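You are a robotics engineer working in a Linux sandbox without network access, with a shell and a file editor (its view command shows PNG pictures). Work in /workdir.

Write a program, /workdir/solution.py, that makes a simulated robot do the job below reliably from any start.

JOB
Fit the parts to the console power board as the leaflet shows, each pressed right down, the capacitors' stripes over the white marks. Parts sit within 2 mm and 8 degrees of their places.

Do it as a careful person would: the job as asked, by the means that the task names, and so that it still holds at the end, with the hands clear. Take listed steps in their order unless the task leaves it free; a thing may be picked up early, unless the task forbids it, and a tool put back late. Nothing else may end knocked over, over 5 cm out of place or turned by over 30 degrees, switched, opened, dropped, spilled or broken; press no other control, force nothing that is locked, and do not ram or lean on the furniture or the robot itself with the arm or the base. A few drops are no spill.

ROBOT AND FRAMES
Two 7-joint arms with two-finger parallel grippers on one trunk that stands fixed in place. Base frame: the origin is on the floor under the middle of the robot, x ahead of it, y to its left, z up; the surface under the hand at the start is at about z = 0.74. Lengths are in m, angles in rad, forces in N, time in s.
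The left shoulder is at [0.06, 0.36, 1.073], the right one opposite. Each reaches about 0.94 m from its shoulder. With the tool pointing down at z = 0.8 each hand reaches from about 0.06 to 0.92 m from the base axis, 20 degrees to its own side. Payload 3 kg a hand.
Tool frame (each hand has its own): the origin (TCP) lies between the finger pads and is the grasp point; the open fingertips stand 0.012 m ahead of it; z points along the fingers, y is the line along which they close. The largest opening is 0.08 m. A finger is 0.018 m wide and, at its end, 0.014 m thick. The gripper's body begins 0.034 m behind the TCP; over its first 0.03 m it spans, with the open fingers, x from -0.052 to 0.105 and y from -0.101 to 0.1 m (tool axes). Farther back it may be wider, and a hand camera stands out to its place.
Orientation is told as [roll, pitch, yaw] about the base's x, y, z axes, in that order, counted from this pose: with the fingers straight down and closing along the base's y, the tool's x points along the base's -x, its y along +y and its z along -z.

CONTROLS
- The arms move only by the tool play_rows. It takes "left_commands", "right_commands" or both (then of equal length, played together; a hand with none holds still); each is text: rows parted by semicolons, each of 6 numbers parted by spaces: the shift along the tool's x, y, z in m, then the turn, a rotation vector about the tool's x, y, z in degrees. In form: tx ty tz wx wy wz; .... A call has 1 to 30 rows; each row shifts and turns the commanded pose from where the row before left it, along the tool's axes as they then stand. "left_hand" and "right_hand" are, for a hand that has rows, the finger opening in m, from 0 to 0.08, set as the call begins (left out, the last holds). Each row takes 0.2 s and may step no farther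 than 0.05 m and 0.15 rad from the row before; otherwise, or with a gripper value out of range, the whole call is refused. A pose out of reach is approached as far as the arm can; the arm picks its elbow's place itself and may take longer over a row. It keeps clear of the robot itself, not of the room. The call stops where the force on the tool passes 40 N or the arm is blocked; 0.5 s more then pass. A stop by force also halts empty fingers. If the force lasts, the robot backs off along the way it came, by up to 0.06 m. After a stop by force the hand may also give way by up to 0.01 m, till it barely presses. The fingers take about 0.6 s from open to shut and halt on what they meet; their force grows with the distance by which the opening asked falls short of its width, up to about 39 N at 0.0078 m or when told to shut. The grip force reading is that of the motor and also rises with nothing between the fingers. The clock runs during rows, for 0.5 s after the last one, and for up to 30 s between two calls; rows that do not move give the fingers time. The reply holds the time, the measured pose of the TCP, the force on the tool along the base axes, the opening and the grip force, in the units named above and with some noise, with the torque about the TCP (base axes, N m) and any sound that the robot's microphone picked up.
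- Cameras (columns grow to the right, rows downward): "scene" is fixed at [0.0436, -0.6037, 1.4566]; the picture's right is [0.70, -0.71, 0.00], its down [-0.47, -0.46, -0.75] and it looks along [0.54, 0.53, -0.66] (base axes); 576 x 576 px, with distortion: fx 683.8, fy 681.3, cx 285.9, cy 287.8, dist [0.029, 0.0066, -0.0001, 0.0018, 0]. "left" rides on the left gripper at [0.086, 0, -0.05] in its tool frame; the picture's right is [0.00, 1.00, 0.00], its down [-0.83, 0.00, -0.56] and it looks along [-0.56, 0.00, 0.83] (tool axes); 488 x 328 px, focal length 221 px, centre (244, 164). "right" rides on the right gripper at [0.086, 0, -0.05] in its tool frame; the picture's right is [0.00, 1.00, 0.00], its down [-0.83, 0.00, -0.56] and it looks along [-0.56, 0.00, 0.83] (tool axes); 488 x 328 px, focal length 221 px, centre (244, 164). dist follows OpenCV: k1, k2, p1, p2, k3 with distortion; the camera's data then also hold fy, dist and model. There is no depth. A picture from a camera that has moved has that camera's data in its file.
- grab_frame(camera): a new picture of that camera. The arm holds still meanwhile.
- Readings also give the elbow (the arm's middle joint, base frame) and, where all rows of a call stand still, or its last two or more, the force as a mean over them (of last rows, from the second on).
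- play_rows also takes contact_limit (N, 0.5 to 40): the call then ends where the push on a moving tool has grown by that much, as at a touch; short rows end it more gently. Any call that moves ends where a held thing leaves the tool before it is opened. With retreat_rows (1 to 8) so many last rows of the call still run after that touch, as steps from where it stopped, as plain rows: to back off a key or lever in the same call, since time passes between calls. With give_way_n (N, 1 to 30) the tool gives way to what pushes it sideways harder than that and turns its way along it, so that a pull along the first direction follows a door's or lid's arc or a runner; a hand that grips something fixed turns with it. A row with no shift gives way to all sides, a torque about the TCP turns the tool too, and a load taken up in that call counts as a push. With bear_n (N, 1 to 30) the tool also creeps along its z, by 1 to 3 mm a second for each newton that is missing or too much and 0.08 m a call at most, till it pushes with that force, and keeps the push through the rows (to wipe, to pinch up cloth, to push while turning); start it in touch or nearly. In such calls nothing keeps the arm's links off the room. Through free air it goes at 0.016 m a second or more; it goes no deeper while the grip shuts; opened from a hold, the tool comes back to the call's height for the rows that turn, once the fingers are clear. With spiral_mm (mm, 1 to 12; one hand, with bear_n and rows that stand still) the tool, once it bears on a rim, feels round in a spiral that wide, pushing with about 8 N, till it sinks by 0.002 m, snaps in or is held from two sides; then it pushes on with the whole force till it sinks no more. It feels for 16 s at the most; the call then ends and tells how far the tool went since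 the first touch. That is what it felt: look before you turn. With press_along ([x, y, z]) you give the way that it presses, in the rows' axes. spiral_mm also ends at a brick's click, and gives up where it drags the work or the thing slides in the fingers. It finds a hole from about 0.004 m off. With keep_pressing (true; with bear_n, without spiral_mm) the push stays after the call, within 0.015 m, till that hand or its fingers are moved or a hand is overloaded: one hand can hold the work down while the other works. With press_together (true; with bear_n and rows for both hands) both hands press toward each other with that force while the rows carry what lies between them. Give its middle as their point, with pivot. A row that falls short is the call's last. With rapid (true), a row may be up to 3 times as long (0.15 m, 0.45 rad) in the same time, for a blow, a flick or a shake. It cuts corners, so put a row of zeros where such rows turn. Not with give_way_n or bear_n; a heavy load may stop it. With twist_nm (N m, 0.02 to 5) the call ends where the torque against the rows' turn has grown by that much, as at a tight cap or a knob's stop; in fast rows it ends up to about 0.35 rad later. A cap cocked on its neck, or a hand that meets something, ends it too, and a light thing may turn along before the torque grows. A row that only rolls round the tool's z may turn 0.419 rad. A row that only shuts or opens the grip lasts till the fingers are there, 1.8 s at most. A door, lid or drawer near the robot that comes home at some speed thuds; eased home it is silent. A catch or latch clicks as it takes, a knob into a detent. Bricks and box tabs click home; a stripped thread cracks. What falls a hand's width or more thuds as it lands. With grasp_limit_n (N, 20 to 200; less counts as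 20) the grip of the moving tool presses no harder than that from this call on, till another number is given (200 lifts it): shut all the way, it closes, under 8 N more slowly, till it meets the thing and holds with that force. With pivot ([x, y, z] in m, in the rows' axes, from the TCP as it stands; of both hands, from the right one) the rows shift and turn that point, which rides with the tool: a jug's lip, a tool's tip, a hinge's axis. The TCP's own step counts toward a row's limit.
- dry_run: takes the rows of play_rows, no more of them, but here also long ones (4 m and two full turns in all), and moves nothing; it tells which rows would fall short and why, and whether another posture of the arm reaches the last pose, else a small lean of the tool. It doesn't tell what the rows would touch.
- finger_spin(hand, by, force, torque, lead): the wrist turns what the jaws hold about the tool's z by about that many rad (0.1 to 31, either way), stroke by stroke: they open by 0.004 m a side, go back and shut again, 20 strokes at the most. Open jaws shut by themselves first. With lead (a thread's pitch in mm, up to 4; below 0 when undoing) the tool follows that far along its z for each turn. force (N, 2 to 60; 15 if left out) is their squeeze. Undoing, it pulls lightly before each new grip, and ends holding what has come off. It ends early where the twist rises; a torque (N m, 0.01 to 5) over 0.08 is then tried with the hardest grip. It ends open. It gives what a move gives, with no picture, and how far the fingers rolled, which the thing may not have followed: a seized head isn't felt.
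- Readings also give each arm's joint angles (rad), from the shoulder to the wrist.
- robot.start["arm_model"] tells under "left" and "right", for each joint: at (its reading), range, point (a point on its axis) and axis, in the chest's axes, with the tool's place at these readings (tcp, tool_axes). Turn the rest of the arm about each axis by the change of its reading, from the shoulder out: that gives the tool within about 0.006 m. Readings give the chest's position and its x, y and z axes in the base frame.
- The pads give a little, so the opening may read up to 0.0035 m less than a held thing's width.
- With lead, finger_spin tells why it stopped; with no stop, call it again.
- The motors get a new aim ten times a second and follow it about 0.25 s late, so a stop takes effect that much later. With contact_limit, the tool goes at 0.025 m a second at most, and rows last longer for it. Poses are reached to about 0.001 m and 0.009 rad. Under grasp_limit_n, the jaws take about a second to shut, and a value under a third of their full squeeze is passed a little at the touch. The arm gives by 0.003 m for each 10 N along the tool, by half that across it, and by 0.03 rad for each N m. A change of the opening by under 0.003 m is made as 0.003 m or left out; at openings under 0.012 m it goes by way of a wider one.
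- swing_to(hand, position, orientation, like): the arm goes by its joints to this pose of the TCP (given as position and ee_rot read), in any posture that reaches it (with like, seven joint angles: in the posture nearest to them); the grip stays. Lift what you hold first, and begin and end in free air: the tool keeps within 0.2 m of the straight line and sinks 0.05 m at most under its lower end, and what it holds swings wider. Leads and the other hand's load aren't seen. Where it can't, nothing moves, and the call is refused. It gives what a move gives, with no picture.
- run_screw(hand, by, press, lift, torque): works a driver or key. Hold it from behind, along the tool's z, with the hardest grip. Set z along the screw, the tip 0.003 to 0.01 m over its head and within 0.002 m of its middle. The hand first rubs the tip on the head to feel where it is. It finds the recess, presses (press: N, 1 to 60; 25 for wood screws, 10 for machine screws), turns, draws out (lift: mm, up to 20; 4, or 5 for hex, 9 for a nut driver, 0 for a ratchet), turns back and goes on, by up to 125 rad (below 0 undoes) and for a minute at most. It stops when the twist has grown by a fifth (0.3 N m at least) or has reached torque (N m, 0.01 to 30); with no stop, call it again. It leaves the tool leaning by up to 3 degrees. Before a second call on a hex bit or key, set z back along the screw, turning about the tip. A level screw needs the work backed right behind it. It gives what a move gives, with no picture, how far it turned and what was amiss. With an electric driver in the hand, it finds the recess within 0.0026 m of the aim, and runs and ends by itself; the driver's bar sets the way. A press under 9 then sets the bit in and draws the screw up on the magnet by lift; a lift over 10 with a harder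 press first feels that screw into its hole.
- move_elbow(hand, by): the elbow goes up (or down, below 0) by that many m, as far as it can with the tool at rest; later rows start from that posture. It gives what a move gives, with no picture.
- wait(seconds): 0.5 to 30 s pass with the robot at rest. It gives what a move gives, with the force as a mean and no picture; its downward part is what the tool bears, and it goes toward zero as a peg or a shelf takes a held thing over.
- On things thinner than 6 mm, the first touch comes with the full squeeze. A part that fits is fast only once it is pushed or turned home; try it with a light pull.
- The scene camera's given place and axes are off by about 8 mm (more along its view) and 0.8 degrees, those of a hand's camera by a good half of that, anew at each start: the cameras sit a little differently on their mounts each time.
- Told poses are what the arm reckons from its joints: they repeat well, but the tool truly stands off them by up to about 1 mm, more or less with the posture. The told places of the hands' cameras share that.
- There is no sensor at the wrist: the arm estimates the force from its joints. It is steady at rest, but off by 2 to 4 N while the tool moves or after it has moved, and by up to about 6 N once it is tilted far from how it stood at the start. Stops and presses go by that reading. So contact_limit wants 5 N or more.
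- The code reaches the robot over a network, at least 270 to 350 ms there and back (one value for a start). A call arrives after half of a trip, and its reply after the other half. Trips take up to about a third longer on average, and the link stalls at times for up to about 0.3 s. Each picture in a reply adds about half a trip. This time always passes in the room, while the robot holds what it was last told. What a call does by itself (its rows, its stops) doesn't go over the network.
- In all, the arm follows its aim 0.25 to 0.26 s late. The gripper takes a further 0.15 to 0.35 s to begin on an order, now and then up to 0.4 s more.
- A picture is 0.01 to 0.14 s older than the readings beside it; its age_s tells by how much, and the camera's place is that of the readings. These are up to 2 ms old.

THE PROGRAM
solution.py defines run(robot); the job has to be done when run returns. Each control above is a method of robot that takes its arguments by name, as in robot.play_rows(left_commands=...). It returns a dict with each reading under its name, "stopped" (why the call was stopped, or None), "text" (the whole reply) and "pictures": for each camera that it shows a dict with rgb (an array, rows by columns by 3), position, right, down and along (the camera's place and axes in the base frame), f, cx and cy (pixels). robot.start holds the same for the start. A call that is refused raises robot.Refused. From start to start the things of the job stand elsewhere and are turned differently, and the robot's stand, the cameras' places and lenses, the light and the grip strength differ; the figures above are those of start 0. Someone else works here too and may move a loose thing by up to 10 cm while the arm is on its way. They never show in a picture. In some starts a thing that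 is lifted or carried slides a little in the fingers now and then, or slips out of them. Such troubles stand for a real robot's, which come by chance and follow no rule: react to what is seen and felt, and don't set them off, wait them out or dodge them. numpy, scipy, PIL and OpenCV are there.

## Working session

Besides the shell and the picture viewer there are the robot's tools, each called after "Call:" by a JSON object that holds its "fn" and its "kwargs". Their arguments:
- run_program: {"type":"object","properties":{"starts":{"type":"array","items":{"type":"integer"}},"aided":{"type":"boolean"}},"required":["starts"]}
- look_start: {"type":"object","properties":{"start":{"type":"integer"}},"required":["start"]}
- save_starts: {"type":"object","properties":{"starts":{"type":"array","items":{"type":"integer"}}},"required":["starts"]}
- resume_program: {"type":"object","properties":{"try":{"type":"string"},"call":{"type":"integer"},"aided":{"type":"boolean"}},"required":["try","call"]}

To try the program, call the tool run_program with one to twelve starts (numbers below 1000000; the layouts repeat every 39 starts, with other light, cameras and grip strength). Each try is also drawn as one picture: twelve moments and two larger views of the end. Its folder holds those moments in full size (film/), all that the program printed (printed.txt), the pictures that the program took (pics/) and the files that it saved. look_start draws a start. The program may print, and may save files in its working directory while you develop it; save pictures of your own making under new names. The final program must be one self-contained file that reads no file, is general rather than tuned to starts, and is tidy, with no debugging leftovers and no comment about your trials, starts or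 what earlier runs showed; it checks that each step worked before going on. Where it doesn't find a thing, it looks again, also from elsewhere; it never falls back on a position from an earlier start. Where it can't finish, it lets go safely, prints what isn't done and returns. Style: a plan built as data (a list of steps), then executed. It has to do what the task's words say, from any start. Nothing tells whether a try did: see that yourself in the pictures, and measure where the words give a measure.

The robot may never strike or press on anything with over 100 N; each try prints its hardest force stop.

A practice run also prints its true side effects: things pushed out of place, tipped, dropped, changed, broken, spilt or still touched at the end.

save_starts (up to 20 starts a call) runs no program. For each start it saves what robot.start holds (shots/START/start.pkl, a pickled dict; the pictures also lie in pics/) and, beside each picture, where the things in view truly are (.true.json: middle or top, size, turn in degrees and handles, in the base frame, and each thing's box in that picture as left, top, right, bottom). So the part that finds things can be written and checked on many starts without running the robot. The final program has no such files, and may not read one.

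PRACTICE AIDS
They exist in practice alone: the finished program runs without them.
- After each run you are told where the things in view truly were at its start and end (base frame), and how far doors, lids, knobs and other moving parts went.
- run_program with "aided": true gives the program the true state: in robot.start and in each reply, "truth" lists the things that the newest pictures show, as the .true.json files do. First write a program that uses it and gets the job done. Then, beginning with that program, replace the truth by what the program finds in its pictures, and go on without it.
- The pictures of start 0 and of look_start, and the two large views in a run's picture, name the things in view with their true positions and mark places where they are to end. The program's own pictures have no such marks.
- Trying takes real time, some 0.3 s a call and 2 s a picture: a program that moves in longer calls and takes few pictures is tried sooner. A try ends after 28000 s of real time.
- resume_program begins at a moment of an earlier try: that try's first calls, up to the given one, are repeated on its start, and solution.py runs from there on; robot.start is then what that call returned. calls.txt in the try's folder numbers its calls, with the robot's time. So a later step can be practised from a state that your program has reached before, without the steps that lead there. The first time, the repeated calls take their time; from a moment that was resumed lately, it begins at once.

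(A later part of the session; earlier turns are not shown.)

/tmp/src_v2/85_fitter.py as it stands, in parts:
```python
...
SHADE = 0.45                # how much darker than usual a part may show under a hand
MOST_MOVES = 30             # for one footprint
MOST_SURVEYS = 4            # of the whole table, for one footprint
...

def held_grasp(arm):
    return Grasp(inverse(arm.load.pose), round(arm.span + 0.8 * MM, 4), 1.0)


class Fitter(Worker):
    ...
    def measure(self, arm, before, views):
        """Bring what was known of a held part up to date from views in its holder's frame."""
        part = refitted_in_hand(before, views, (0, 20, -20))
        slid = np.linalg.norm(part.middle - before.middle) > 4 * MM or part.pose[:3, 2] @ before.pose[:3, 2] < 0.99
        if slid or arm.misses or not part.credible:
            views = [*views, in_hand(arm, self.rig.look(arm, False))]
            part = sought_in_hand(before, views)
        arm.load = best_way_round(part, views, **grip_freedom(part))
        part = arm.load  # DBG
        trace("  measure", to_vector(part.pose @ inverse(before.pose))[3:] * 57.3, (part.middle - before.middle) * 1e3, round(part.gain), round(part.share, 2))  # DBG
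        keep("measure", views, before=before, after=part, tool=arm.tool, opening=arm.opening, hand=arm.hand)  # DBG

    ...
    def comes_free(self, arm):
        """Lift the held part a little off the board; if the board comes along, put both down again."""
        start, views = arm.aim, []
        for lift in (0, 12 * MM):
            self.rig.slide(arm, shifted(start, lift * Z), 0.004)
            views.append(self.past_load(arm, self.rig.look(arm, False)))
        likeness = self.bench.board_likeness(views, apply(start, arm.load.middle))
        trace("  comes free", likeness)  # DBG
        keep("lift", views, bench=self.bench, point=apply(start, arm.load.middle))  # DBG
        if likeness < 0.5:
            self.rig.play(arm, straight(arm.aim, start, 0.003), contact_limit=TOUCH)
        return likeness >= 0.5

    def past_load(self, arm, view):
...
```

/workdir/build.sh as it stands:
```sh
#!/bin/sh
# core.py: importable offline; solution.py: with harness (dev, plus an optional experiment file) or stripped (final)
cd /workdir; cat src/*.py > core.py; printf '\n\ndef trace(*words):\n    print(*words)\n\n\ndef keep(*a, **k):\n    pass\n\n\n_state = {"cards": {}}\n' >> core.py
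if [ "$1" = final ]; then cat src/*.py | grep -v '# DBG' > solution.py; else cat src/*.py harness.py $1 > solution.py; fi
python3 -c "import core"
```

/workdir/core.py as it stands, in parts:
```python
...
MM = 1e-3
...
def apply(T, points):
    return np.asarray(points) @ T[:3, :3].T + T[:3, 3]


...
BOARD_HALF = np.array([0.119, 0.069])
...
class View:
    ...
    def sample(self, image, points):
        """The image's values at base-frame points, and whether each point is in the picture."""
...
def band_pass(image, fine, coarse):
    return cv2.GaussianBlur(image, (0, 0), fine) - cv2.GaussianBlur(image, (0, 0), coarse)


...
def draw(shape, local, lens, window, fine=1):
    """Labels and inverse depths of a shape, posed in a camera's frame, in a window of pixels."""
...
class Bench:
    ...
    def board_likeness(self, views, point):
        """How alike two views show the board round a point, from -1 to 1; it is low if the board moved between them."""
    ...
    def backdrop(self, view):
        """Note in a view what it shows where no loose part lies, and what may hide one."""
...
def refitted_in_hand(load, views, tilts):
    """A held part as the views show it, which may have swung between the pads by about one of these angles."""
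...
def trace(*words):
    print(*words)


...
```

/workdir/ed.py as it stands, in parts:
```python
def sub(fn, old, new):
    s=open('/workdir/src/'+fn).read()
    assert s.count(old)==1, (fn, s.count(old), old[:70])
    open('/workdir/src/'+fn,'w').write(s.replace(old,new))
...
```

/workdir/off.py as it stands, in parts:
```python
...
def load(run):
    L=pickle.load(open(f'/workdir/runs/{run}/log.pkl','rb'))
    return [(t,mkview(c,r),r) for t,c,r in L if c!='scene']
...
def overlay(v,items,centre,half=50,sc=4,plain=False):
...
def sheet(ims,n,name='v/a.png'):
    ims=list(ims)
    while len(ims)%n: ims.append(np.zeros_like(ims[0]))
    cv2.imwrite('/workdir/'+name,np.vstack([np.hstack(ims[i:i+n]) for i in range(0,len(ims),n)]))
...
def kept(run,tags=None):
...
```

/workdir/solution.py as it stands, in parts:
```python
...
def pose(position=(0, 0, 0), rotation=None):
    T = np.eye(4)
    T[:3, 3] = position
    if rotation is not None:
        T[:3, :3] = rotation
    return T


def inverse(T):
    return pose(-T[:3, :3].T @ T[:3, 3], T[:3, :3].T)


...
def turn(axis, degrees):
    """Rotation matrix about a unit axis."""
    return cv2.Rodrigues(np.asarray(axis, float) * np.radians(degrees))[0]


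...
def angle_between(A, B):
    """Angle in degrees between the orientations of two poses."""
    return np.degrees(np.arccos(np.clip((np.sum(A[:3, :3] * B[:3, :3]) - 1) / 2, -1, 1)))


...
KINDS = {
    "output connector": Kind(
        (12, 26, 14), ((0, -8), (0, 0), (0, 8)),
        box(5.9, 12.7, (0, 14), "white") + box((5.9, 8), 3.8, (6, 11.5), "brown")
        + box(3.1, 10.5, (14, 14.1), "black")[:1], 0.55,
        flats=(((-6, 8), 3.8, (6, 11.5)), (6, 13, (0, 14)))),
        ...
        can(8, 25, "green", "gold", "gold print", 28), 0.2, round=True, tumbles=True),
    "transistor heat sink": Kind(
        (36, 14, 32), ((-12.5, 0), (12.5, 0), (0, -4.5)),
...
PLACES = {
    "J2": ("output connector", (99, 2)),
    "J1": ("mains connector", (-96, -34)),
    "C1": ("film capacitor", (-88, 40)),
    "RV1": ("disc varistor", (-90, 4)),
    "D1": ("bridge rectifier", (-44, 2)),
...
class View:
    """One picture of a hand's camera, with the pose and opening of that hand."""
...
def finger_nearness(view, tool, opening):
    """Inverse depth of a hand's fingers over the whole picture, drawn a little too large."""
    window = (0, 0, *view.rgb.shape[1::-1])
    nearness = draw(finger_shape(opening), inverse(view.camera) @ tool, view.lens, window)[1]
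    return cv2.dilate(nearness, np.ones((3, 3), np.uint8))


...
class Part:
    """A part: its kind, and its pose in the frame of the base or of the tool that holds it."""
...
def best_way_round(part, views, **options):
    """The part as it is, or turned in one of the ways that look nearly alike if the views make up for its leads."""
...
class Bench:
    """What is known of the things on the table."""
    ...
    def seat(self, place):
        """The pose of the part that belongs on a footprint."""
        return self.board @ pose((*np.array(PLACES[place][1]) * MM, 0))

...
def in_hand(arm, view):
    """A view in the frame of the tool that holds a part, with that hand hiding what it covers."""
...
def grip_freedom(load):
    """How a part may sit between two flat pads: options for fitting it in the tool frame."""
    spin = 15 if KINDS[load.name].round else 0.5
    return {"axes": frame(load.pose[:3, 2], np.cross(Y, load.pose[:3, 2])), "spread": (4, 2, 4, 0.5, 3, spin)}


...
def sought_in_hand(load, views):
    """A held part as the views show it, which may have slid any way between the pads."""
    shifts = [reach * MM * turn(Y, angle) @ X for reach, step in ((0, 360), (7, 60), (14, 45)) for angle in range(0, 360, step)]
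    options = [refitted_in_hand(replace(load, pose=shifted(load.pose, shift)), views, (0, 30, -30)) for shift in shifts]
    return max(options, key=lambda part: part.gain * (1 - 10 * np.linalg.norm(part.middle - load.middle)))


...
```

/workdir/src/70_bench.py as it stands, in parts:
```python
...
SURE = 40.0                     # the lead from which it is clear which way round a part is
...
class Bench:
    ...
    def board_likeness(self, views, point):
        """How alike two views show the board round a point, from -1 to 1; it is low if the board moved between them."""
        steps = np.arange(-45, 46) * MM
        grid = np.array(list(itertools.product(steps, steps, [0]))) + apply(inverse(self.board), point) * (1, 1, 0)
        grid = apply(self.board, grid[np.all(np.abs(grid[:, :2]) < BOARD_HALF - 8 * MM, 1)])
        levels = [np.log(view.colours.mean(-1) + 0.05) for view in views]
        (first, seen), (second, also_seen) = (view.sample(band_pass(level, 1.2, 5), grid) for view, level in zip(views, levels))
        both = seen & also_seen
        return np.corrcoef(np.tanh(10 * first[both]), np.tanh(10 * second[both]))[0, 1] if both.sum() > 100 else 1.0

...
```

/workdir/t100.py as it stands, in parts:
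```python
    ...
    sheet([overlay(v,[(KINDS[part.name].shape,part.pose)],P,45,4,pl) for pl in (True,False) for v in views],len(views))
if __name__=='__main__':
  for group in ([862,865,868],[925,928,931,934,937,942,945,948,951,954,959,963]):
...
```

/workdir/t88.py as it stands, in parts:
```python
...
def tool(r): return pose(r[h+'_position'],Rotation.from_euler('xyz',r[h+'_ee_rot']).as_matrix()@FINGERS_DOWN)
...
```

```bash
cd /workdir && ls runs/051_start266/pics/*.png | sed 's/.*\///' | awk -F_ '$1>=640 && $1<=830' | tr '\n' ' '; echo; grep -n grab_frame runs/051_start266/calls.txt | awk '{print $1}' | cut -d: -f2 | awk '$1>=600' | tr '\n' ' '; echo; cat runs/051_start266/printed.txt; sed -n 175,284p src/65_arms.py
```

```text
641_right.png 644_right.png 665_left.png 668_left.png 672_left.png 675_left.png 678_left.png 681_left.png 693_right.png 696_right.png 713_right.png 718_left.png 721_left.png 722_right.png 726_left.png 727_right.png 730_left.png 731_right.png 739_left.png 742_left.png 743_right.png 757_left.png 767_right.png 770_right.png 771_left.png 777_left.png 786_left.png 788_left.png 793_left.png 795_left.png 801_left.png 804_left.png 808_left.png 811_left.png 824_right.png 827_right.png 
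609 612 616 619 622 625 636 639 656 661 664 665 668 669 672 673 680 683 684 698 708 711 712 717 726 728 733 735 741 744 747 750 763 766 783 792 795 798 801 816 819 832 841 
The part on Q1 holds fast, but was not heard to snap home.
        text = "; ".join(" ".join(f"{value:.6f}" for value in (*step[:3], *np.degrees(step[3:]))) for step in steps)
        return {f"{self.hand}_commands": text}


class Rig:
    """The robot: moves along lists of poses, works the fingers and takes pictures."""

    def __init__(self, robot):
        self.robot = robot
        self.arms = {hand: Arm(hand, robot.start) for hand in HANDS}
        self.missing = None         # the name of a part that went missing, and where it was last known to be
        self.snapped = False        # a part was heard to snap home

    def other(self, arm):
        return self.arms[OTHER[arm.hand]]

    def take(self, reply):
        self.snapped |= "snap" in reply["text"]
        for arm in self.arms.values():
            arm.read(reply)
            if distance(arm.tool, arm.aim) > 6 * MM or angle_between(arm.tool, arm.aim) > 2.5:
                arm.aim = arm.tool
        for arm in self.arms.values():
            if arm.load and arm.opening < 0.5 * arm.span:
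                self.missing = arm.load.name, arm.tool[:3, 3]
                arm.load, arm.aim = None, arm.tool
                raise Trouble(f"the part slipped out of the {arm.hand} hand")
        return reply

    def play(self, arm, path, opening=None, **options):
        """Send the tool through the poses, one row each, and return the last reply."""
        if opening is not None:
            options[f"{arm.hand}_hand"] = float(np.clip(opening, 0, OPEN))
        for first in range(0, len(path), 30):
            rows, arm.aim = arm.rows(path[first:first + 30]), path[first:first + 30][-1]
            try:
                reply = self.take(self.robot.play_rows(**rows, **options))
            except self.robot.Refused as refusal:
                arm.aim = arm.tool
                raise Trouble(f"the robot refused a move: {refusal}") from refusal
            if reply["stopped"] or "bear_n" in options or arm.aim is arm.tool:
                arm.aim = arm.tool
                break
        return reply

    def can_follow(self, arm, path):
        text = self.robot.dry_run(**arm.rows(path[::-int(np.ceil(len(path) / 30))][::-1]))["text"]
        if text != "every row is in reach": trace("  dry:", text[text.find("("):][:150])  # DBG
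        return "would" not in text

    def unwind(self, arm):
        """Swing an arm that stands in free air into its easy posture at its parking place; False if there is no way."""
        if np.abs(arm.joints - arm.rest).max() > 0.35:
            try:
                self.take(self.robot.swing_to(hand=arm.hand, position=list(arm.park[:3, 3]), orientation=[0, 0, 0],
                                              like=list(arm.rest)))
            except self.robot.Refused:
                return False
            arm.aim = arm.tool
        return True

    def lift_elbow(self, arm, by):
        with suppress(self.robot.Refused):
            self.take(self.robot.move_elbow(hand=arm.hand, by=by))

    def move(self, arm, path, opening=None, **options):
        """Follow a path through free air and make sure that the tool got to its end."""
        reply = self.play(arm, [*path, path[-1]], opening, **options)
        if reply["stopped"]:
            raise Trouble(f"the {arm.hand} arm was stopped: {reply['stopped']}")
        if distance(arm.tool, path[-1]) > 6 * MM or angle_between(arm.tool, path[-1]) > 2.5:
            raise Trouble(f"the {arm.hand} arm fell short of its goal")

    def slide(self, arm, goal, stride=0.01, **options):
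        self.move(arm, straight(arm.aim, goal, stride), **options)

    def settle(self, arm, goal):
        """Take out what friction in the joints has left between the tool and a pose close by."""
        for _ in range(2):
            if distance(arm.tool, goal) > 0.6 * MM or angle_between(arm.tool, goal) > 0.5:
                before = to_vector(inverse(goal) @ arm.tool)  # DBG
                arm.aim = arm.tool
                self.play(arm, [goal])
                trace("    settle", before * [1e3, 1e3, 1e3, 57, 57, 57], to_vector(inverse(goal) @ arm.tool) * [1e3, 1e3, 1e3, 57, 57, 57])  # DBG

    def ease_off(self, arm):
        """Take back a push that the tool has kept up, until it barely presses."""
        for _ in range(3):
            if arm.force[2] > TOUCH:
                self.play(arm, [shifted(arm.tool, 2 * GIVE * arm.force[2] * Z)] * 2)
                trace("    eased", arm.tool[:3, 3] * 1e3, arm.force)  # DBG
                arm.aim = arm.tool

    def grip(self, arm, opening):
        """Set the fingers and wait until they are there."""
        self.play(arm, [arm.aim] * 5, opening)

    def look(self, arm, even_out=True):
        picture = self.robot.grab_frame(camera=arm.hand)["pictures"][arm.hand]
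        view = View(arm.hand, picture["rgb"], np.array([picture["f"], picture["cx"], picture["cy"]]),
                    arm.tool @ arm.eye, arm.tool, arm.opening)
        view.hidden = finger_nearness(view, view.tool, view.opening)
        if arm.card is not None:
            view.colours = balanced(view.rgb, arm.card, even_out)
        return view


def viewpoint(target, away, rotation):
    """The tool pose, so turned, at which its camera looks straight at a point from that far away."""
    return pose(target - rotation @ (CAMERA_PLACE + away * CAMERA_AXIS), rotation)
```

View /workdir/v/a.png

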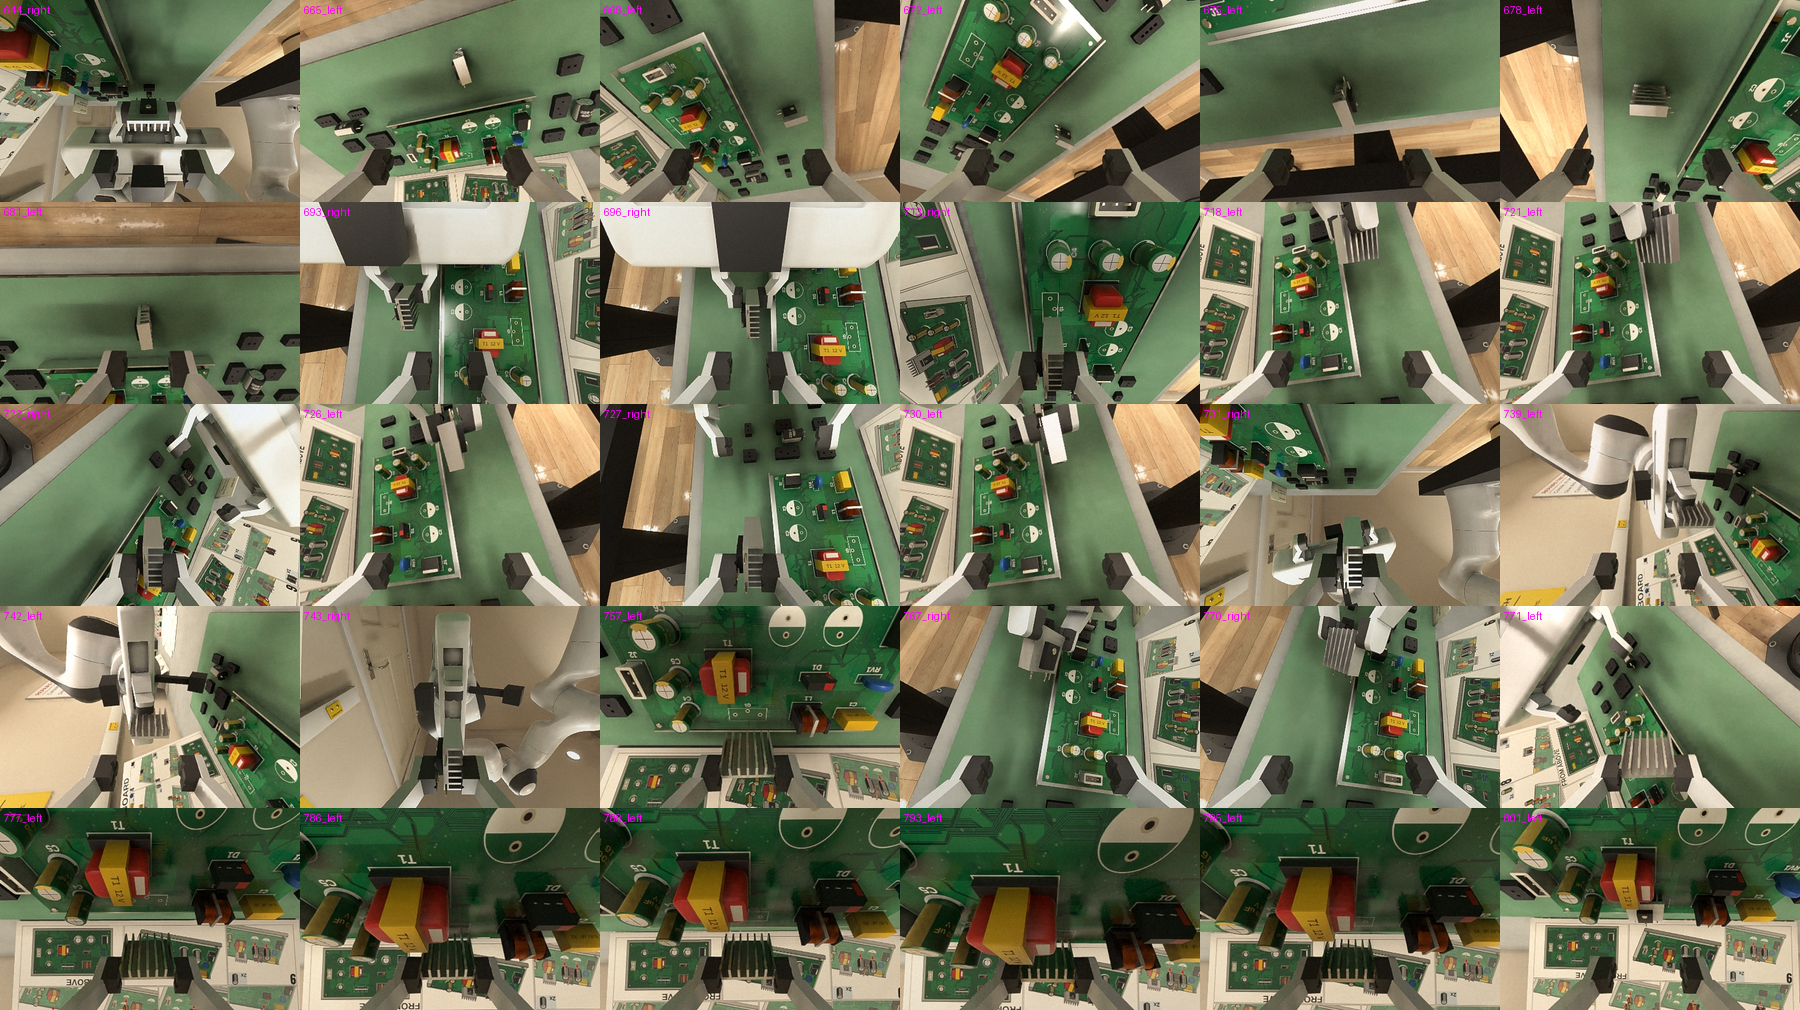

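```bash
cd /workdir && export OMP_NUM_THREADS=1 OPENBLAS_NUM_THREADS=1; ./build.sh >/dev/null 2>&1; cp /tmp/final_v2.py solution.py; cat > t110.py <<'EOF'
from off import *
from types import SimpleNamespace as NS
b,VV=pickle.load(open('/tmp/rb_051_start266.pkl','rb'))
B=Bench(b['board']); vars(B).update(b); B.fitted=[p for p in PLACES if p not in('C3','C2','Q1')]
V={}
for k,d in VV.items():
    d=dict(d); c=d.pop('call'); V[k]=View(**d); V[k].call=c
name='transistor heat sink'; K=KINDS[name]
def held(k,holder,op):
    v=replace(V[k]); arm=NS(tool=V[holder].tool,opening=op,hand=V[holder].hand)
    if k==holder: v.hidden=finger_nearness(v,v.tool,op)
    return in_hand(arm,v)
if __name__=='__main__':
    for k in (757,777,786,788,793,795,801):
        T=inverse(V[k].tool)@B.seat('Q1'); print(k,'seat in tool',T[:3,3]*1e3,'x',T[:3,0],'y',T[:3,1],'z',T[:3,2])
    T=inverse(V[786].tool)@B.seat('Q1')
    views=[held(770,771,0.035),held(771,771,0.035)]
    ims=[]
    for spin in (0,180):
        p=Part(name,T@pose(rotation=turn(Z,spin)))
        p=sought_in_hand(p,views)
        print(spin,p.middle*1e3,p.pose[:3,2],p.pose[:3,1],round(p.gain),round(p.share,2),round(p.ripple,2),round(p.merit),p.credible)
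        q=best_way_round(replace(p,spin_lead=80,end_lead=80),views,**grip_freedom(p))
        print('  ->',q.middle*1e3,q.pose[:3,2],q.pose[:3,1],round(q.merit),q.spin_lead,q.end_lead)
        ims+=[overlay(v,[(K.shape,p.pose)],p.middle,70,3,pl) for v in views for pl in (True,False)]
    sheet(ims,4)
EOF
python3 t110.py
```

```text
757 seat in tool [ 2.32  1.92 62.27] x [-0. -1.  0.] y [-1.  0.  0.] z [-0. -0. -1.]
777 seat in tool [21.04  1.62 63.44] x [-0. -1. -0.] y [-0.93  0.    0.37] z [-0.37  0.01 -0.93]
786 seat in tool [10.63  1.19 36.11] x [-0.01 -1.   -0.  ] y [-0.93  0.01  0.38] z [-0.38  0.01 -0.93]
788 seat in tool [14.27  1.01 46.66] x [-0.01 -1.   -0.  ] y [-0.93  0.01  0.37] z [-0.37  0.01 -0.93]
793 seat in tool [ 9.54  4.83 30.6 ] x [-0.   -1.    0.01] y [-0.92  0.01  0.39] z [-0.39 -0.01 -0.92]
795 seat in tool [13.86  4.67 40.8 ] x [-0.   -1.    0.01] y [-0.92  0.01  0.39] z [-0.39 -0.01 -0.92]
801 seat in tool [12.75  5.33 72.48] x [-0.   -1.    0.03] y [-0.92  0.01  0.39] z [-0.39 -0.02 -0.92]
0 [ 2.38 -0.15 15.93] [-0.35  0.01 -0.94] [-0.94  0.01  0.35] 394 0.39 0.5 764 True
    spin 764 738 180 had 80 now 106
    ends 764 735 had 80 now 109
  -> [ 2.38 -0.15 15.93] [-0.35  0.01 -0.94] [-0.94  0.01  0.35] 764 106.34254576256626 109.25139343483931
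180 [-2.54 -0.12 17.57] [-0.    0.02 -1.  ] [ 1.   -0.01 -0.  ] 527 0.52 0.48 1063 True
    spin 1063 571 180 had 80 now 571
    ends 1063 985 had 80 now 158
  -> [-2.54 -0.12 17.57] [-0.    0.02 -1.  ] [ 1.   -0.01 -0.  ] 1063 571.4759448463403 158.12977287670026
```

View /workdir/v/a.png

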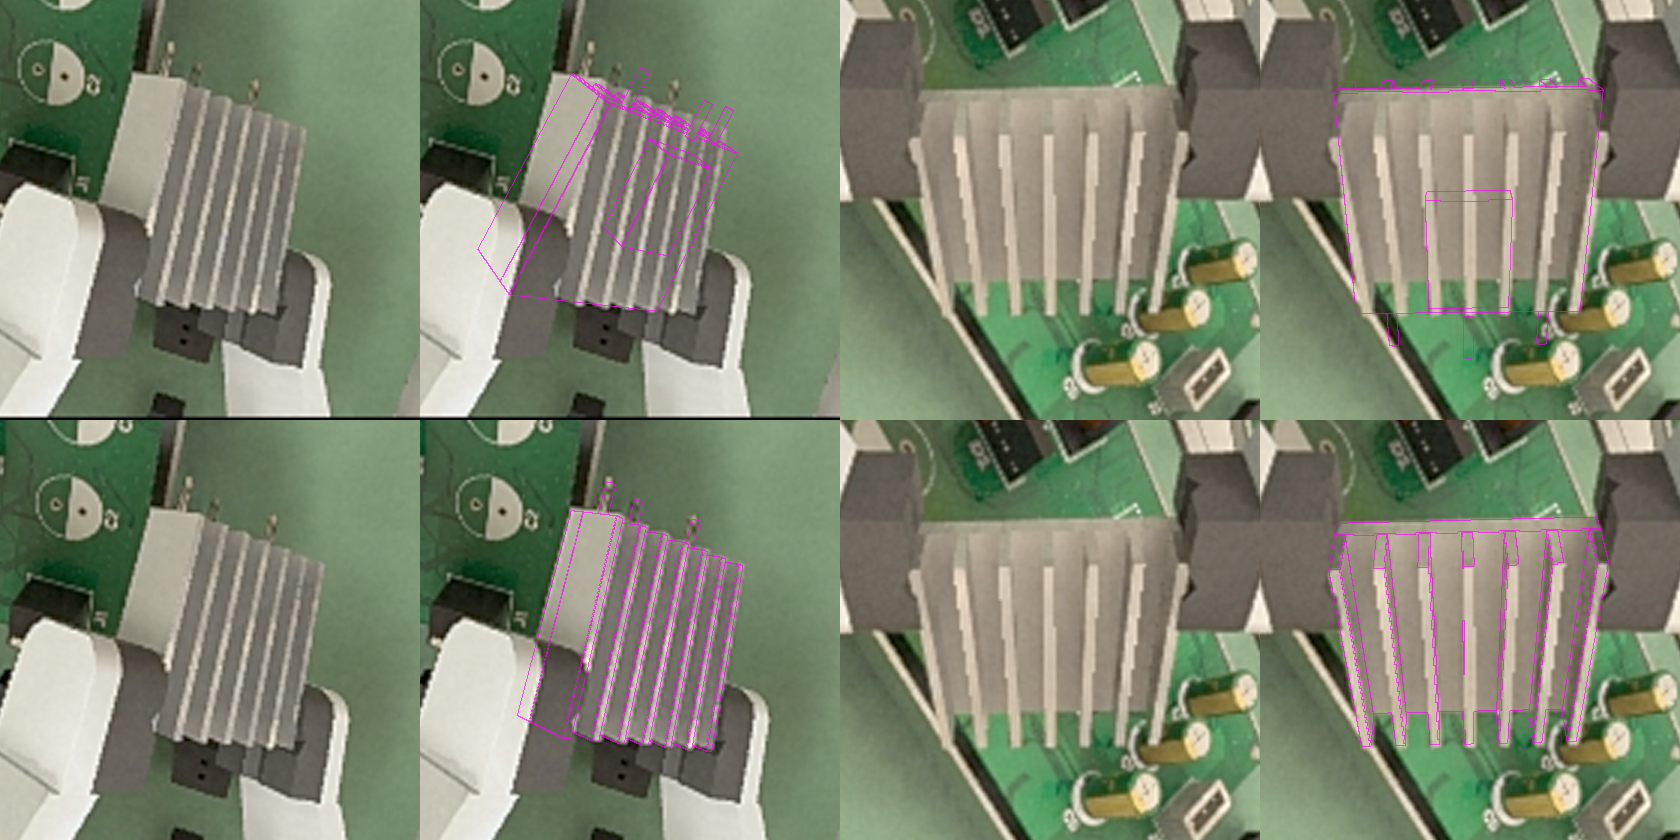

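```bash
cd /workdir; export OMP_NUM_THREADS=1 OPENBLAS_NUM_THREADS=1; grep -h -B3 -A2 "comes free" runs/0[2-5]*/printed.txt | cut -c1-150 | tail -150 | grep -c "comes free"; grep -H "comes free" runs/0*/printed.txt | cut -c1-110 | awk '{print}' | tail -70; sed -n 80,120p off.py; cat > t111.py <<'EOF'
from t110 import *
T=inverse(V[786].tool)@B.seat('Q1')
views=[held(770,771,0.035),held(771,771,0.035)]
p=sought_in_hand(Part(name,T),views)
ims=[]
for pair in ((786,788),(793,795)):
    vs=[]
    for k in pair:
        v=replace(V[k]); v.hidden=finger_nearness(v,v.tool,0.035); v=B.backdrop(v)
        local=inverse(v.camera)@v.tool@p.pose
        v.hidden=np.maximum(v.hidden,draw(K.shape,local,v.lens,(0,0,*v.hidden.shape[::-1]))[1]); vs.append(v)
    pt=apply(vs[0].tool,p.middle)
    print(pair,B.board_likeness(vs,pt))
    steps=np.arange(-70,71,0.5)*MM
    g=np.array([(x,y,0) for y in steps[::-1] for x in steps])+apply(inverse(B.board),pt)*(1,1,0)
    for v in vs:
        c,seen=v.sample(v.rgb[...,1].astype(np.float32),apply(B.board,g))
        im=np.dstack([c.reshape(len(steps),-1)]*3); im[...,2]+=80*~seen.reshape(len(steps),-1)
        ims.append(np.clip(im*1.5,0,255).astype(np.uint8))
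sheet(ims,4)
EOF
python3 t111.py
```

```text
0
        for t in r.get('truth',[]):
            old=[k for k in D if k[0]==t['name'] and np.linalg.norm(np.subtract(k[1],t['centre']))<0.015]
            for k in old: del D[k]
            D[t['name'],tuple(t['centre'])]=t
    return list(D.values())
import zlib
def kept(run,tags=None):
    log=readlog(run); out=[]
    with open(f'/workdir/runs/{run}/keep.pkl','rb') as f:
        while True:
            try: tag,call,slim,things=pickle.loads(zlib.decompress(pickle.load(f)))
            except EOFError: return out
            if tags and tag not in tags: continue
            V=[]
            for d in slim:
                c,card,even=d.pop('call'),d.pop('card'),d.pop('even'); d.pop('told',0)
                v=View(**d); v.rgb=cv2.imdecode(log[c][2]['pictures'][v.hand]['rgb'],1); v.hidden=v.hidden.astype(np.float32)
                v.colours=balanced(v.rgb,card,even); v.call=c; v.card=card; v.truth=log[c][2].get('truth'); V.append(v)
            for k,t in things.items():
                if isinstance(t,dict) and 'name' in t: things[k]=mkpart(t)
                elif isinstance(t,dict) and 'board' in t:
                    B=Bench(t['board']); vars(B).update(t); B.loose=[mkpart(p) for p in t['loose']]; things[k]=B
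            out.append((tag,call,V,things))
def mkpart(d): return Part(**{k:v for k,v in d.items() if k in Part.__dataclass_fields__})
def with_jaws(view,opening):
    fingers=finger_shape(opening)
    labels=draw(fingers,inverse(view.camera),view.lens,(0,0,*view.rgb.shape[1::-1]))[0]
    jaws=np.array([0]+[m=="black" for m in fingers.materials],np.uint8)[labels]
    return replace(view,ground=GROUNDS.index("jaw")*cv2.dilate(jaws,np.ones((3,3),np.uint8)))
(786, 788) 0.46797982946438793
(793, 795) 0.40462646773789973
```

View /workdir/v/a.png

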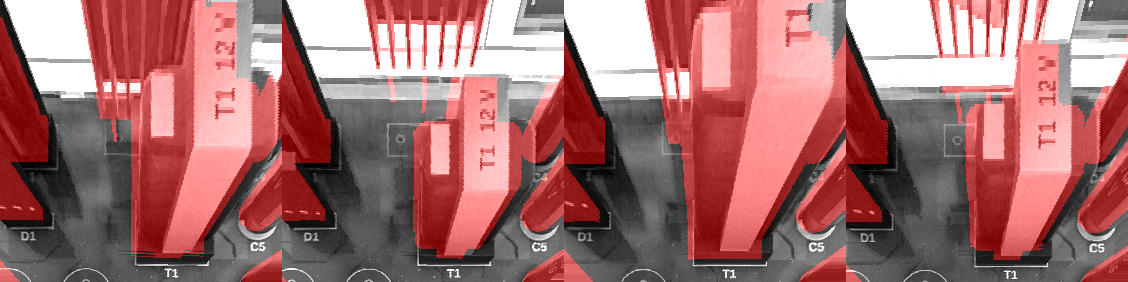

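```bash
cd /workdir && export OMP_NUM_THREADS=1 OPENBLAS_NUM_THREADS=1; ls runs/050_start300; grep -l "comes free" runs/*/* 2>/dev/null | head -40; grep -H -A1 "comes free" runs/*/trace* 2>/dev/null | cut -c1-170 | tail -80; nproc
```

```text
calls.txt
film
film.png
keep.pkl
log.pkl
pics
printed.txt
solution.py
trace.txt
runs/028_start72/solution.py
runs/029_start72/solution.py
runs/029_start72/trace.txt
runs/030_start72/solution.py
runs/030_start72/trace.txt
runs/031_start72/solution.py
runs/031_start72/trace.txt
runs/032_start40/solution.py
runs/033_start40/solution.py
runs/034_start40/solution.py
runs/035_start127/solution.py
runs/035_start128/solution.py
runs/035_start129/solution.py
runs/035_start130/solution.py
runs/035_start131/solution.py
runs/035_start131/trace.txt
runs/035_start132/solution.py
runs/035_start134/solution.py
runs/035_start135/solution.py
runs/035_start136/solution.py
runs/035_start139/solution.py
runs/035_start141/solution.py
runs/035_start144/solution.py
runs/036_start134/solution.py
runs/037_start134/solution.py
runs/038_start141/solution.py
runs/038_start141/trace.txt
runs/039_start158/solution.py
runs/039_start172/solution.py
runs/039_start173/solution.py
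runs/039_start175/solution.py
runs/039_start177/solution.py
runs/039_start179/solution.py
runs/039_start181/solution.py
runs/039_start181/trace.txt
runs/039_start182/solution.py
runs/039_start183/solution.py
runs/039_start189/solution.py
runs/039_start190/solution.py
runs/039_start193/solution.py
runs/038_start141/trace.txt:[7 635s cpu1]   comes free -0.0054651965455287275
runs/038_start141/trace.txt-[8 637s cpu1]    reply: stopped in row 3 (right hand): the force on the tool changed by as much as was asked; the commanded pose now l []
--
runs/038_start141/trace.txt:[14 646s cpu1]   comes free 0.661900639074267
runs/038_start141/trace.txt-[14 646s cpu1] end
--
runs/039_start181/trace.txt:[521 973s cpu148]   comes free 0.6876467718144316
runs/039_start181/trace.txt-[522 975s cpu148] TROUBLE the pins did not find their holes
--
runs/040_start195/trace.txt:[824 1640s cpu225]   comes free 0.6449102804322439
runs/040_start195/trace.txt-[825 1642s cpu225] TROUBLE the pins did not find their holes
--
runs/040_start196/trace.txt:[371 688s cpu83]   comes free 0.8591839992666579
runs/040_start196/trace.txt-[372 691s cpu83] TROUBLE the pins did not find their holes
--
runs/040_start199/trace.txt:[475 895s cpu143]   comes free 0.6697009316651552
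runs/040_start199/trace.txt-[476 897s cpu143] TROUBLE the pins did not find their holes
--
runs/040_start199/trace.txt:[546 1078s cpu190]   comes free 0.7167431136039064
runs/040_start199/trace.txt-[547 1081s cpu190] TROUBLE the pins did not find their holes
--
runs/040_start200/trace.txt:[556 1066s cpu131]   comes free 0.8516940434081345
runs/040_start200/trace.txt-[557 1068s cpu131] TROUBLE the pins did not find their holes
--
runs/040_start202/trace.txt:[466 909s cpu114]   comes free 0.6532022721850709
runs/040_start202/trace.txt-[467 912s cpu114] TROUBLE the pins did not find their holes
--
runs/040_start205/trace.txt:[578 1095s cpu140]   comes free 0.7223939530277039
runs/040_start205/trace.txt-[579 1098s cpu140] TROUBLE the pins did not find their holes
--
runs/041_start208/trace.txt:[594 1102s cpu156]   comes free 0.7862043478365677
runs/041_start208/trace.txt-[595 1104s cpu156] TROUBLE the pins did not find their holes 
--
runs/041_start210/trace.txt:[306 541s cpu67]   comes free 0.122620085641092
runs/041_start210/trace.txt-[307 544s cpu67]    reply: stopped in row 5 (left hand): the force on the tool changed by as much as was asked; the commanded pose now li []
--
runs/041_start212/trace.txt:[414 747s cpu121]   comes free 0.6792459815313121
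runs/041_start212/trace.txt-[415 749s cpu121] TROUBLE the pins did not find their holes 
--
runs/041_start213/trace.txt:[530 1026s cpu119]   comes free 0.7323330820887274
runs/041_start213/trace.txt-[531 1028s cpu119] TROUBLE the pins did not find their holes 
--
runs/046_start222/trace.txt:[456 837s cpu120]   comes free 0.6633501724384555
runs/046_start222/trace.txt-[457 839s cpu120] TROUBLE the pins did not find their holes 
--
runs/046_start222/trace.txt:[685 1300s cpu179]   comes free 0.6921736074113086
runs/046_start222/trace.txt-[686 1302s cpu179] TROUBLE the pins did not find their holes 
--
runs/046_start227/trace.txt:[552 1018s cpu121]   comes free 0.8345350441029572
runs/046_start227/trace.txt-[553 1020s cpu121] TROUBLE the pins did not find their holes 
--
runs/048_start262/trace.txt:[684 1263s cpu147]   comes free 0.6832151244614553
runs/048_start262/trace.txt-[685 1266s cpu147] TROUBLE the pins did not find their holes 
--
runs/050_start302/trace.txt:[498 994s cpu188]   comes free 0.4052464448235663
runs/050_start302/trace.txt-[499 997s cpu188]    reply: stopped in row 5 (right hand): the force on the tool changed by as much as was asked; the commanded pose now l []
--
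runs/050_start302/trace.txt:[505 1006s cpu188]   comes free 0.27577796531555004
runs/050_start302/trace.txt-[506 1008s cpu188]    reply: stopped in row 5 (right hand): the force on the tool changed by as much as was asked; the commanded pose now l []
--
runs/050_start303/trace.txt:[1713 3588s cpu885]   comes free 0.6821722812590043
runs/050_start303/trace.txt-[1714 3591s cpu885] TROUBLE the pins did not find their holes 
--
runs/050_start305/trace.txt:[472 982s cpu173]   comes free 0.8019220382299306
runs/050_start305/trace.txt-[473 985s cpu173] TROUBLE the pins did not find their holes 
--
runs/050_start305/trace.txt:[497 1047s cpu184]   comes free 0.7793476439396333
runs/050_start305/trace.txt-[498 1050s cpu184] TROUBLE the pins did not find their holes 
--
runs/050_start305/trace.txt:[523 1121s cpu196]   comes free 0.7943503485280466
runs/050_start305/trace.txt-[524 1123s cpu196] TROUBLE the pins did not find their holes 
--
runs/050_start305/trace.txt:[584 1272s cpu229]   comes free 0.7776360386425089
runs/050_start305/trace.txt-[585 1274s cpu229] TROUBLE the pins did not find their holes 
--
runs/050_start305/trace.txt:[611 1346s cpu241]   comes free 0.7934679827744252
runs/050_start305/trace.txt-[612 1348s cpu241] TROUBLE the pins did not find their holes 
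--
runs/050_start305/trace.txt:[637 1420s cpu253]   comes free 0.7867621336126255
runs/050_start305/trace.txt-[638 1422s cpu253] TROUBLE the pins did not find their holes 
1
```

```bash
cd /workdir && export OMP_NUM_THREADS=1 OPENBLAS_NUM_THREADS=1; cat > t112.py <<'EOF'
from t110 import *
import glob,os
def like(B,views,point,reach,lifts=(0,)):
    steps=np.arange(-reach,reach+1)*MM
    grid=np.array(list(itertools.product(steps,steps,[0])))+apply(inverse(B.board),point)*(1,1,0)
    grid=apply(B.board,grid[np.all(np.abs(grid[:,:2])<BOARD_HALF-8*MM,1)])
    levels=[band_pass(np.log(v.colours.mean(-1)+0.05),1.2,5) for v in views]
    out=[]
    for l in lifts:
        (a,s),(b,t)=views[0].sample(levels[0],grid),views[1].sample(levels[1],grid+l*MM*Z)
        both=s&t
        out.append(np.corrcoef(np.tanh(10*a[both]),np.tanh(10*b[both]))[0,1] if both.sum()>100 else 1.0)
    return np.array(out)
def report(tag,B,vs,pt):
    print(tag,'45:',like(B,vs,pt,45,(0,3,6,9,12)),'80:',like(B,vs,pt,80,(0,3,6,9,12)),flush=True)
T=inverse(V[786].tool)@B.seat('Q1')
views=[held(770,771,0.035),held(771,771,0.035)]
p=refitted_in_hand(Part(name,T),views,(0,))
for pair in ((786,788),(793,795)):
    vs=[]
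    for k in pair:
        v=replace(V[k]); v.hidden=finger_nearness(v,v.tool,0.035); v=B.backdrop(v)
        local=inverse(v.camera)@v.tool@p.pose
        v.hidden=np.maximum(v.hidden,draw(K.shape,local,v.lens,(0,0,*v.hidden.shape[::-1]))[1]); vs.append(v)
    report(pair,B,vs,apply(vs[0].tool,p.middle))
for run in ['038_start141','041_start210','050_start302','035_start131','031_start72','030_start72','029_start72','040_start195','040_start199','046_start222','048_start262']:
    try:
        for tag,call,vs,th in kept(run,['lift']): report((run,call),th['bench'],vs,th['point'])
    except Exception as e: print(run,'err',repr(e)[:80])
EOF
timeout 200 python3 t112.py; grep -B8 -A6 "comes free" runs/050_start302/trace.txt | cut -c1-170; grep -B6 -A6 "comes free 0.12" runs/041_start210/trace.txt | cut -c1-170
```

```text
(786, 788) 45: [0.47 0.2  0.2  0.2  0.11] 80: [0.65 0.13 0.17 0.14 0.11]
(793, 795) 45: [0.4  0.49 0.23 0.   0.13] 80: [0.57 0.24 0.15 0.05 0.12]
('038_start141', 7) 45: [-0.01  0.16 -0.03  0.05  0.06] 80: [-0.01  0.14  0.08  0.03  0.05]
('038_start141', 14) 45: [0.66 0.11 0.02 0.12 0.11] 80: [0.78 0.17 0.06 0.06 0.09]
('041_start210', 306) 45: [0.12 0.17 0.3  0.34 0.2 ] 80: [0.05 0.41 0.3  0.21 0.15]
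('050_start302', 498) 45: [ 0.41 -0.07 -0.01 -0.21  0.  ] 80: [ 0.48 -0.11  0.05 -0.19 -0.01]
('050_start302', 505) 45: [ 0.28 -0.11  0.06 -0.18 -0.04] 80: [ 0.37 -0.17  0.1  -0.14 -0.06]
('035_start131', 558) 45: [0.16 0.14 0.43 0.63 0.28] 80: [0.13 0.28 0.46 0.39 0.13]
('031_start72', 7) 45: [0.04 0.22 0.35 0.16 0.03] 80: [ 0.09  0.23  0.2  -0.01 -0.05]
('030_start72', 7) 45: [0.03 0.17 0.37 0.18 0.05] 80: [ 0.08  0.19  0.21  0.03 -0.04]
('029_start72', 7) 45: [0.04 0.22 0.35 0.16 0.03] 80: [ 0.09  0.23  0.2  -0.01 -0.05]
('029_start72', 116) 45: [0.81 0.35 0.14 0.23 0.2 ] 80: [0.83 0.28 0.14 0.15 0.13]
('029_start72', 197) 45: [0.79 0.41 0.14 0.06 0.  ] 80: [0.77 0.33 0.11 0.06 0.  ]
('029_start72', 210) 45: [ 0.84  0.46  0.18  0.04 -0.02] 80: [ 0.79  0.38  0.21  0.07 -0.02]
('029_start72', 222) 45: [ 0.75  0.43  0.12 -0.02 -0.06] 80: [0.79 0.36 0.13 0.04 0.03]
('029_start72', 235) 45: [0.77 0.45 0.17 0.1  0.01] 80: [0.75 0.36 0.16 0.12 0.03]
('040_start195', 824) 45: [0.64 0.32 0.26 0.24 0.2 ] 80: [0.74 0.26 0.23 0.2  0.18]
('040_start199', 475) 45: [0.67 0.08 0.05 0.03 0.02] 80: [0.68 0.16 0.08 0.05 0.01]
('040_start199', 546) 45: [0.72 0.38 0.22 0.21 0.15] 80: [0.78 0.33 0.16 0.13 0.11]
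('046_start222', 456) 45: [0.66 0.28 0.04 0.12 0.16] 80: [0.8  0.38 0.09 0.09 0.09]
('046_start222', 685) 45: [0.69 0.41 0.11 0.2  0.23] 80: [0.7  0.35 0.06 0.1  0.09]
('048_start262', 684) 45: [0.68 0.33 0.24 0.18 0.11] 80: [0.75 0.25 0.14 0.14 0.1 ]
[490 969s cpu187]       mark C1 [-0.49  1.71] 0.85 0.13
[490 969s cpu187]       mark C2 [-0.22  0.68] 0.88 0.09
[490 969s cpu187]       mark D1 [0.06 1.05] 0.81 0.11
[490 969s cpu187]       mark RV1 [-0.62  1.02] 0.9 0.1
[490 969s cpu187]   board moved [-0.22  1.02 -0.01] 6
[492 972s cpu187]     settle [ 0.3   0.38 -0.71 -0.11 -0.47 -0.34] [ 0.21  0.08 -0.44  0.18  0.33  0.02]
[493 974s cpu187]   above [-0.28 -0.42  8.71]
[494 991s cpu187]   pressed [ 0.42 -4.42  4.31] [2.  1.1 6.8]
[498 994s cpu188]   comes free 0.4052464448235663
[499 997s cpu188]    reply: stopped in row 5 (right hand): the force on the tool changed by as much as was asked; the commanded pose now l []
[500 1001s cpu188]    reply: stopped in row 19 (right hand): the force on the tool changed by as much as was asked; the commanded pose now  []
[500 1001s cpu188]   driven in [1.62 0.68 3.91] [-1.8  0.2  2. ] False
[505 1006s cpu188]   comes free 0.27577796531555004
[506 1008s cpu188]    reply: stopped in row 5 (right hand): the force on the tool changed by as much as was asked; the commanded pose now l []
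[507 1015s cpu188]   driven in [-1.38  0.98  1.61] [-6.4 -4.1 24.2] False
[511 1020s cpu188]       mark C3 [-0.28  0.26] 0.91 0.12
[511 1020s cpu188]       mark L1 [-0.2   0.93] 0.76 0.15
[511 1020s cpu188]       mark Q1 [0.32 0.84] 0.79 0.18
[511 1020s cpu188]       mark C2 [-0.5   0.24] 0.91 0.1
[298 531s cpu67]     settle [ 0.36 -0.32  0.41  0.11  0.11 -0.18] [ 0.16 -0.32 -0.09  0.11  0.11 -0.18]
[300 534s cpu67]     settle [-0.73 -0.02 -1.89  0.11 -0.   -0.06] [-0.93  0.18 -1.79 -0.11 -0.17 -0.12]
[301 534s cpu67]     settle [-0.93  0.18 -1.79 -0.11 -0.17 -0.12] [-0.73  0.48 -0.89 -0.   -0.28 -0.06]
[301 534s cpu67]   above [ 0.48 -0.73  9.39]
[302 538s cpu67]    reply: stopped in row 3 (left hand): it sank and bears again, or is held from two sides; the commanded pose is now th ['the left tool went since the f
[302 538s cpu67]   pressed [-0.12 -1.03  2.69] [-0.8  0.7  0.2]
[306 541s cpu67]   comes free 0.122620085641092
[307 544s cpu67]    reply: stopped in row 5 (left hand): the force on the tool changed by as much as was asked; the commanded pose now li []
[308 550s cpu67]    reply: None ['heard: snap']
[308 550s cpu67]   driven in [ 0.98 -1.23  2.09] [-5.9  5.1 23.7] True
[312 556s cpu67]       mark C3 [0.15 0.83] 0.94 0.18
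[312 556s cpu67]       mark Q1 [0.48 0.87] 0.82 0.19
[312 556s cpu67]       mark C2 [0.14 0.95] 0.93 0.16
```

```bash
cd /workdir && export OMP_NUM_THREADS=1 OPENBLAS_NUM_THREADS=1; cat > /tmp/e.py <<'EOF'
from ed import *
sub('70_bench.py','''        steps = np.arange(-45, 46) * MM
''','''        steps = np.arange(-80, 81) * MM
''')
sub('85_fitter.py','''MOST_MOVES = 30 ''','''UNMOVED = 0.27              # the likeness of two views from which the board has stayed where it was
MOST_MOVES = 30 ''')
sub('85_fitter.py','''        if likeness < 0.5:
''','''        if likeness < UNMOVED:
''')
sub('85_fitter.py','''        return likeness >= 0.5
''','''        return likeness >= UNMOVED
''')
sub('85_fitter.py','''def held_grasp(arm):
''','''def reversed_in_hand(load, views):
    """A held part as it is, or half turned and swung anew between the pads if the views clearly favour that."""
    kind = KINDS[load.name]
    if kind.round:
        return load
    poses = [load.pose @ pose(kind.middle - R @ kind.middle, R) for R in (turn(axis, 180) for axis in (X, Y, Z))]
    rival = max((refitted_in_hand(Part(load.name, T), views, (0, 20, -20)) for T in poses), key=lambda part: part.merit)
    trace("    reversed", round(load.merit), round(rival.merit), round(angle_between(load.pose, rival.pose)))  # DBG
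    return rival if rival.merit > load.merit + 2 * SURE else load


def held_grasp(arm):
''')
sub('85_fitter.py','''            part = sought_in_hand(before, views)
''','''            part = reversed_in_hand(sought_in_hand(before, views), views)
''')
EOF
PYTHONPATH=/workdir python3 /tmp/e.py && ./build.sh >/dev/null; cp /tmp/final_v2.py solution.py
cat > t113.py <<'EOF'
from t110 import *
T=inverse(V[786].tool)@B.seat('Q1')
views=[held(770,771,0.035),held(771,771,0.035)]
t0=time.time(); p=sought_in_hand(Part(name,T,spin_lead=80,end_lead=80),views); t1=time.time()
q=reversed_in_hand(p,views); t2=time.time(); q=best_way_round(q,views,**grip_freedom(q))
print('2nd inspection',t1-t0,t2-t1,q.middle*1e3,q.pose[:3,2],q.pose[:3,1],round(q.merit),q.spin_lead,q.end_lead)
# first inspection and second hand-over: right hand holds by the flats
T=inverse(V[713].tool)@B.seat('Q1'); print('713 seat',T[:3,3]*1e3,T[:3,0],T[:3,1],T[:3,2])
T[:3,3]-=0.036*T[:3,2]
for views in ([held(721,722,0.015),held(722,722,0.015)],[held(721,722,0.015),held(726,727,0.015),held(730,731,0.015),held(731,731,0.015)],[held(739,743,0.015),held(742,743,0.015),held(743,743,0.015)]):
    p=sought_in_hand(Part(name,T,spin_lead=80,end_lead=80),views)
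    print('sought',p.middle*1e3,p.pose[:3,2],p.pose[:3,1],round(p.merit),round(p.share,2))
    q=reversed_in_hand(p,views); q=best_way_round(q,views,**grip_freedom(q))
    print('   ->',q.middle*1e3,q.pose[:3,2],q.pose[:3,1],round(q.merit),q.spin_lead,q.end_lead,flush=True)
EOF
timeout 250 python3 t113.py
```

```text
    reversed 764 1071 180
    spin 1071 573 180 had 0 now 498
    ends 1071 985 had 0 now 86
2nd inspection 11.603585243225098 2.4675211906433105 [-2.41 -0.11 17.48] [-0.    0.02 -1.  ] [ 1.   -0.01 -0.  ] 1071 498.4120314463388 85.90573409548279
713 seat [-3.21  0.22 67.67] [1. 0. 0.] [ 0. -1. -0.] [ 0.  0. -1.]
sought [-56.4    0.94  92.6 ] [ 0.47  0.   -0.88] [ 0.01 -1.   -0.  ] 61 0.04
    reversed 61 158 177
    spin 158 48 180 had 0 now 110
    ends 158 175 had 0 now -16
    spin 175 101 180 had 0 now 74
   -> [-61.93   0.4  100.07] [ 0.39  0.01 -0.92] [ 0.01 -1.   -0.  ] 175 73.9075423845546 16.14726747913423
sought [-39.56   0.49  64.85] [ 0.52  0.01 -0.86] [ 0.01 -1.   -0.01] -296 -0.11
    reversed -296 -294 178
    spin -296 -467 180 had 80 now 250
    ends -296 -266 had 80 now 49
   -> [-39.56   0.49  64.85] [ 0.52  0.01 -0.86] [ 0.01 -1.   -0.01] -296 250.23635137617032 49.07660606500599
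sought [-9.96 -6.42 75.62] [ 0.03 -0.   -1.  ] [ 0. -1.  0.] 278 0.12
    reversed 278 363 180
    spin 363 164 180 had 0 now 199
    ends 363 318 had 0 now 44
   -> [ -9.23 -12.13  72.86] [ 0.09 -0.   -1.  ] [ 0.  1. -0.] 363 199.16403299407284 44.271568506314225
```

```bash
cd /workdir && export OMP_NUM_THREADS=1 OPENBLAS_NUM_THREADS=1; sed -i 's/T\[:3,3\]-=0.036/T[:3,3]+=0.036/; 3,6d' t113.py; cat >> t113.py <<'EOF'
    ims=globals().get('ims',[])+[overlay(v,[(K.shape,r.pose)],q.middle,70,2,False) for r in (p,q) for v in (views+views)[:4]]
sheet(ims,8)
EOF
timeout 250 python3 t113.py
```

```text
713 seat [-3.21  0.22 67.67] [1. 0. 0.] [ 0. -1. -0.] [ 0.  0. -1.]
sought [ 0.28  3.87 18.74] [ 0.07  0.   -1.  ] [ 0.01 -1.   -0.  ] 412 0.29
    reversed 412 472 178
    spin 412 106 180 had 80 now 386
    ends 412 495 had 80 now -4
    spin 495 -71 180 had 0 now 567
   -> [ 0.88  5.41 18.28] [-0.08 -0.    1.  ] [ 0.01 -1.    0.  ] 495 566.8692497978572 3.7120548999120047
sought [ 1.19  5.75 19.43] [ 0.08 -0.   -1.  ] [ 0. -1.  0.] 815 0.34
    reversed 815 925 175
    spin 925 -226 179 had 0 now 1151
    ends 925 892 had 0 now 32
   -> [ 1.95  5.88 18.22] [-0.17  0.01  0.99] [-0.   -1.    0.01] 925 1150.7882975318569 32.19481184796473
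sought [ 1.91  3.61 23.46] [ 0.09  0.01 -1.  ] [ 0.01 -1.   -0.01] 296 0.14
    reversed 296 378 177
    spin 378 139 180 had 0 now 239
    ends 378 337 had 0 now 41
   -> [ 1.28  4.94 25.57] [-0.15 -0.01  0.99] [ 0.01 -1.   -0.  ] 378 238.5977144006483 40.98122703445506
```

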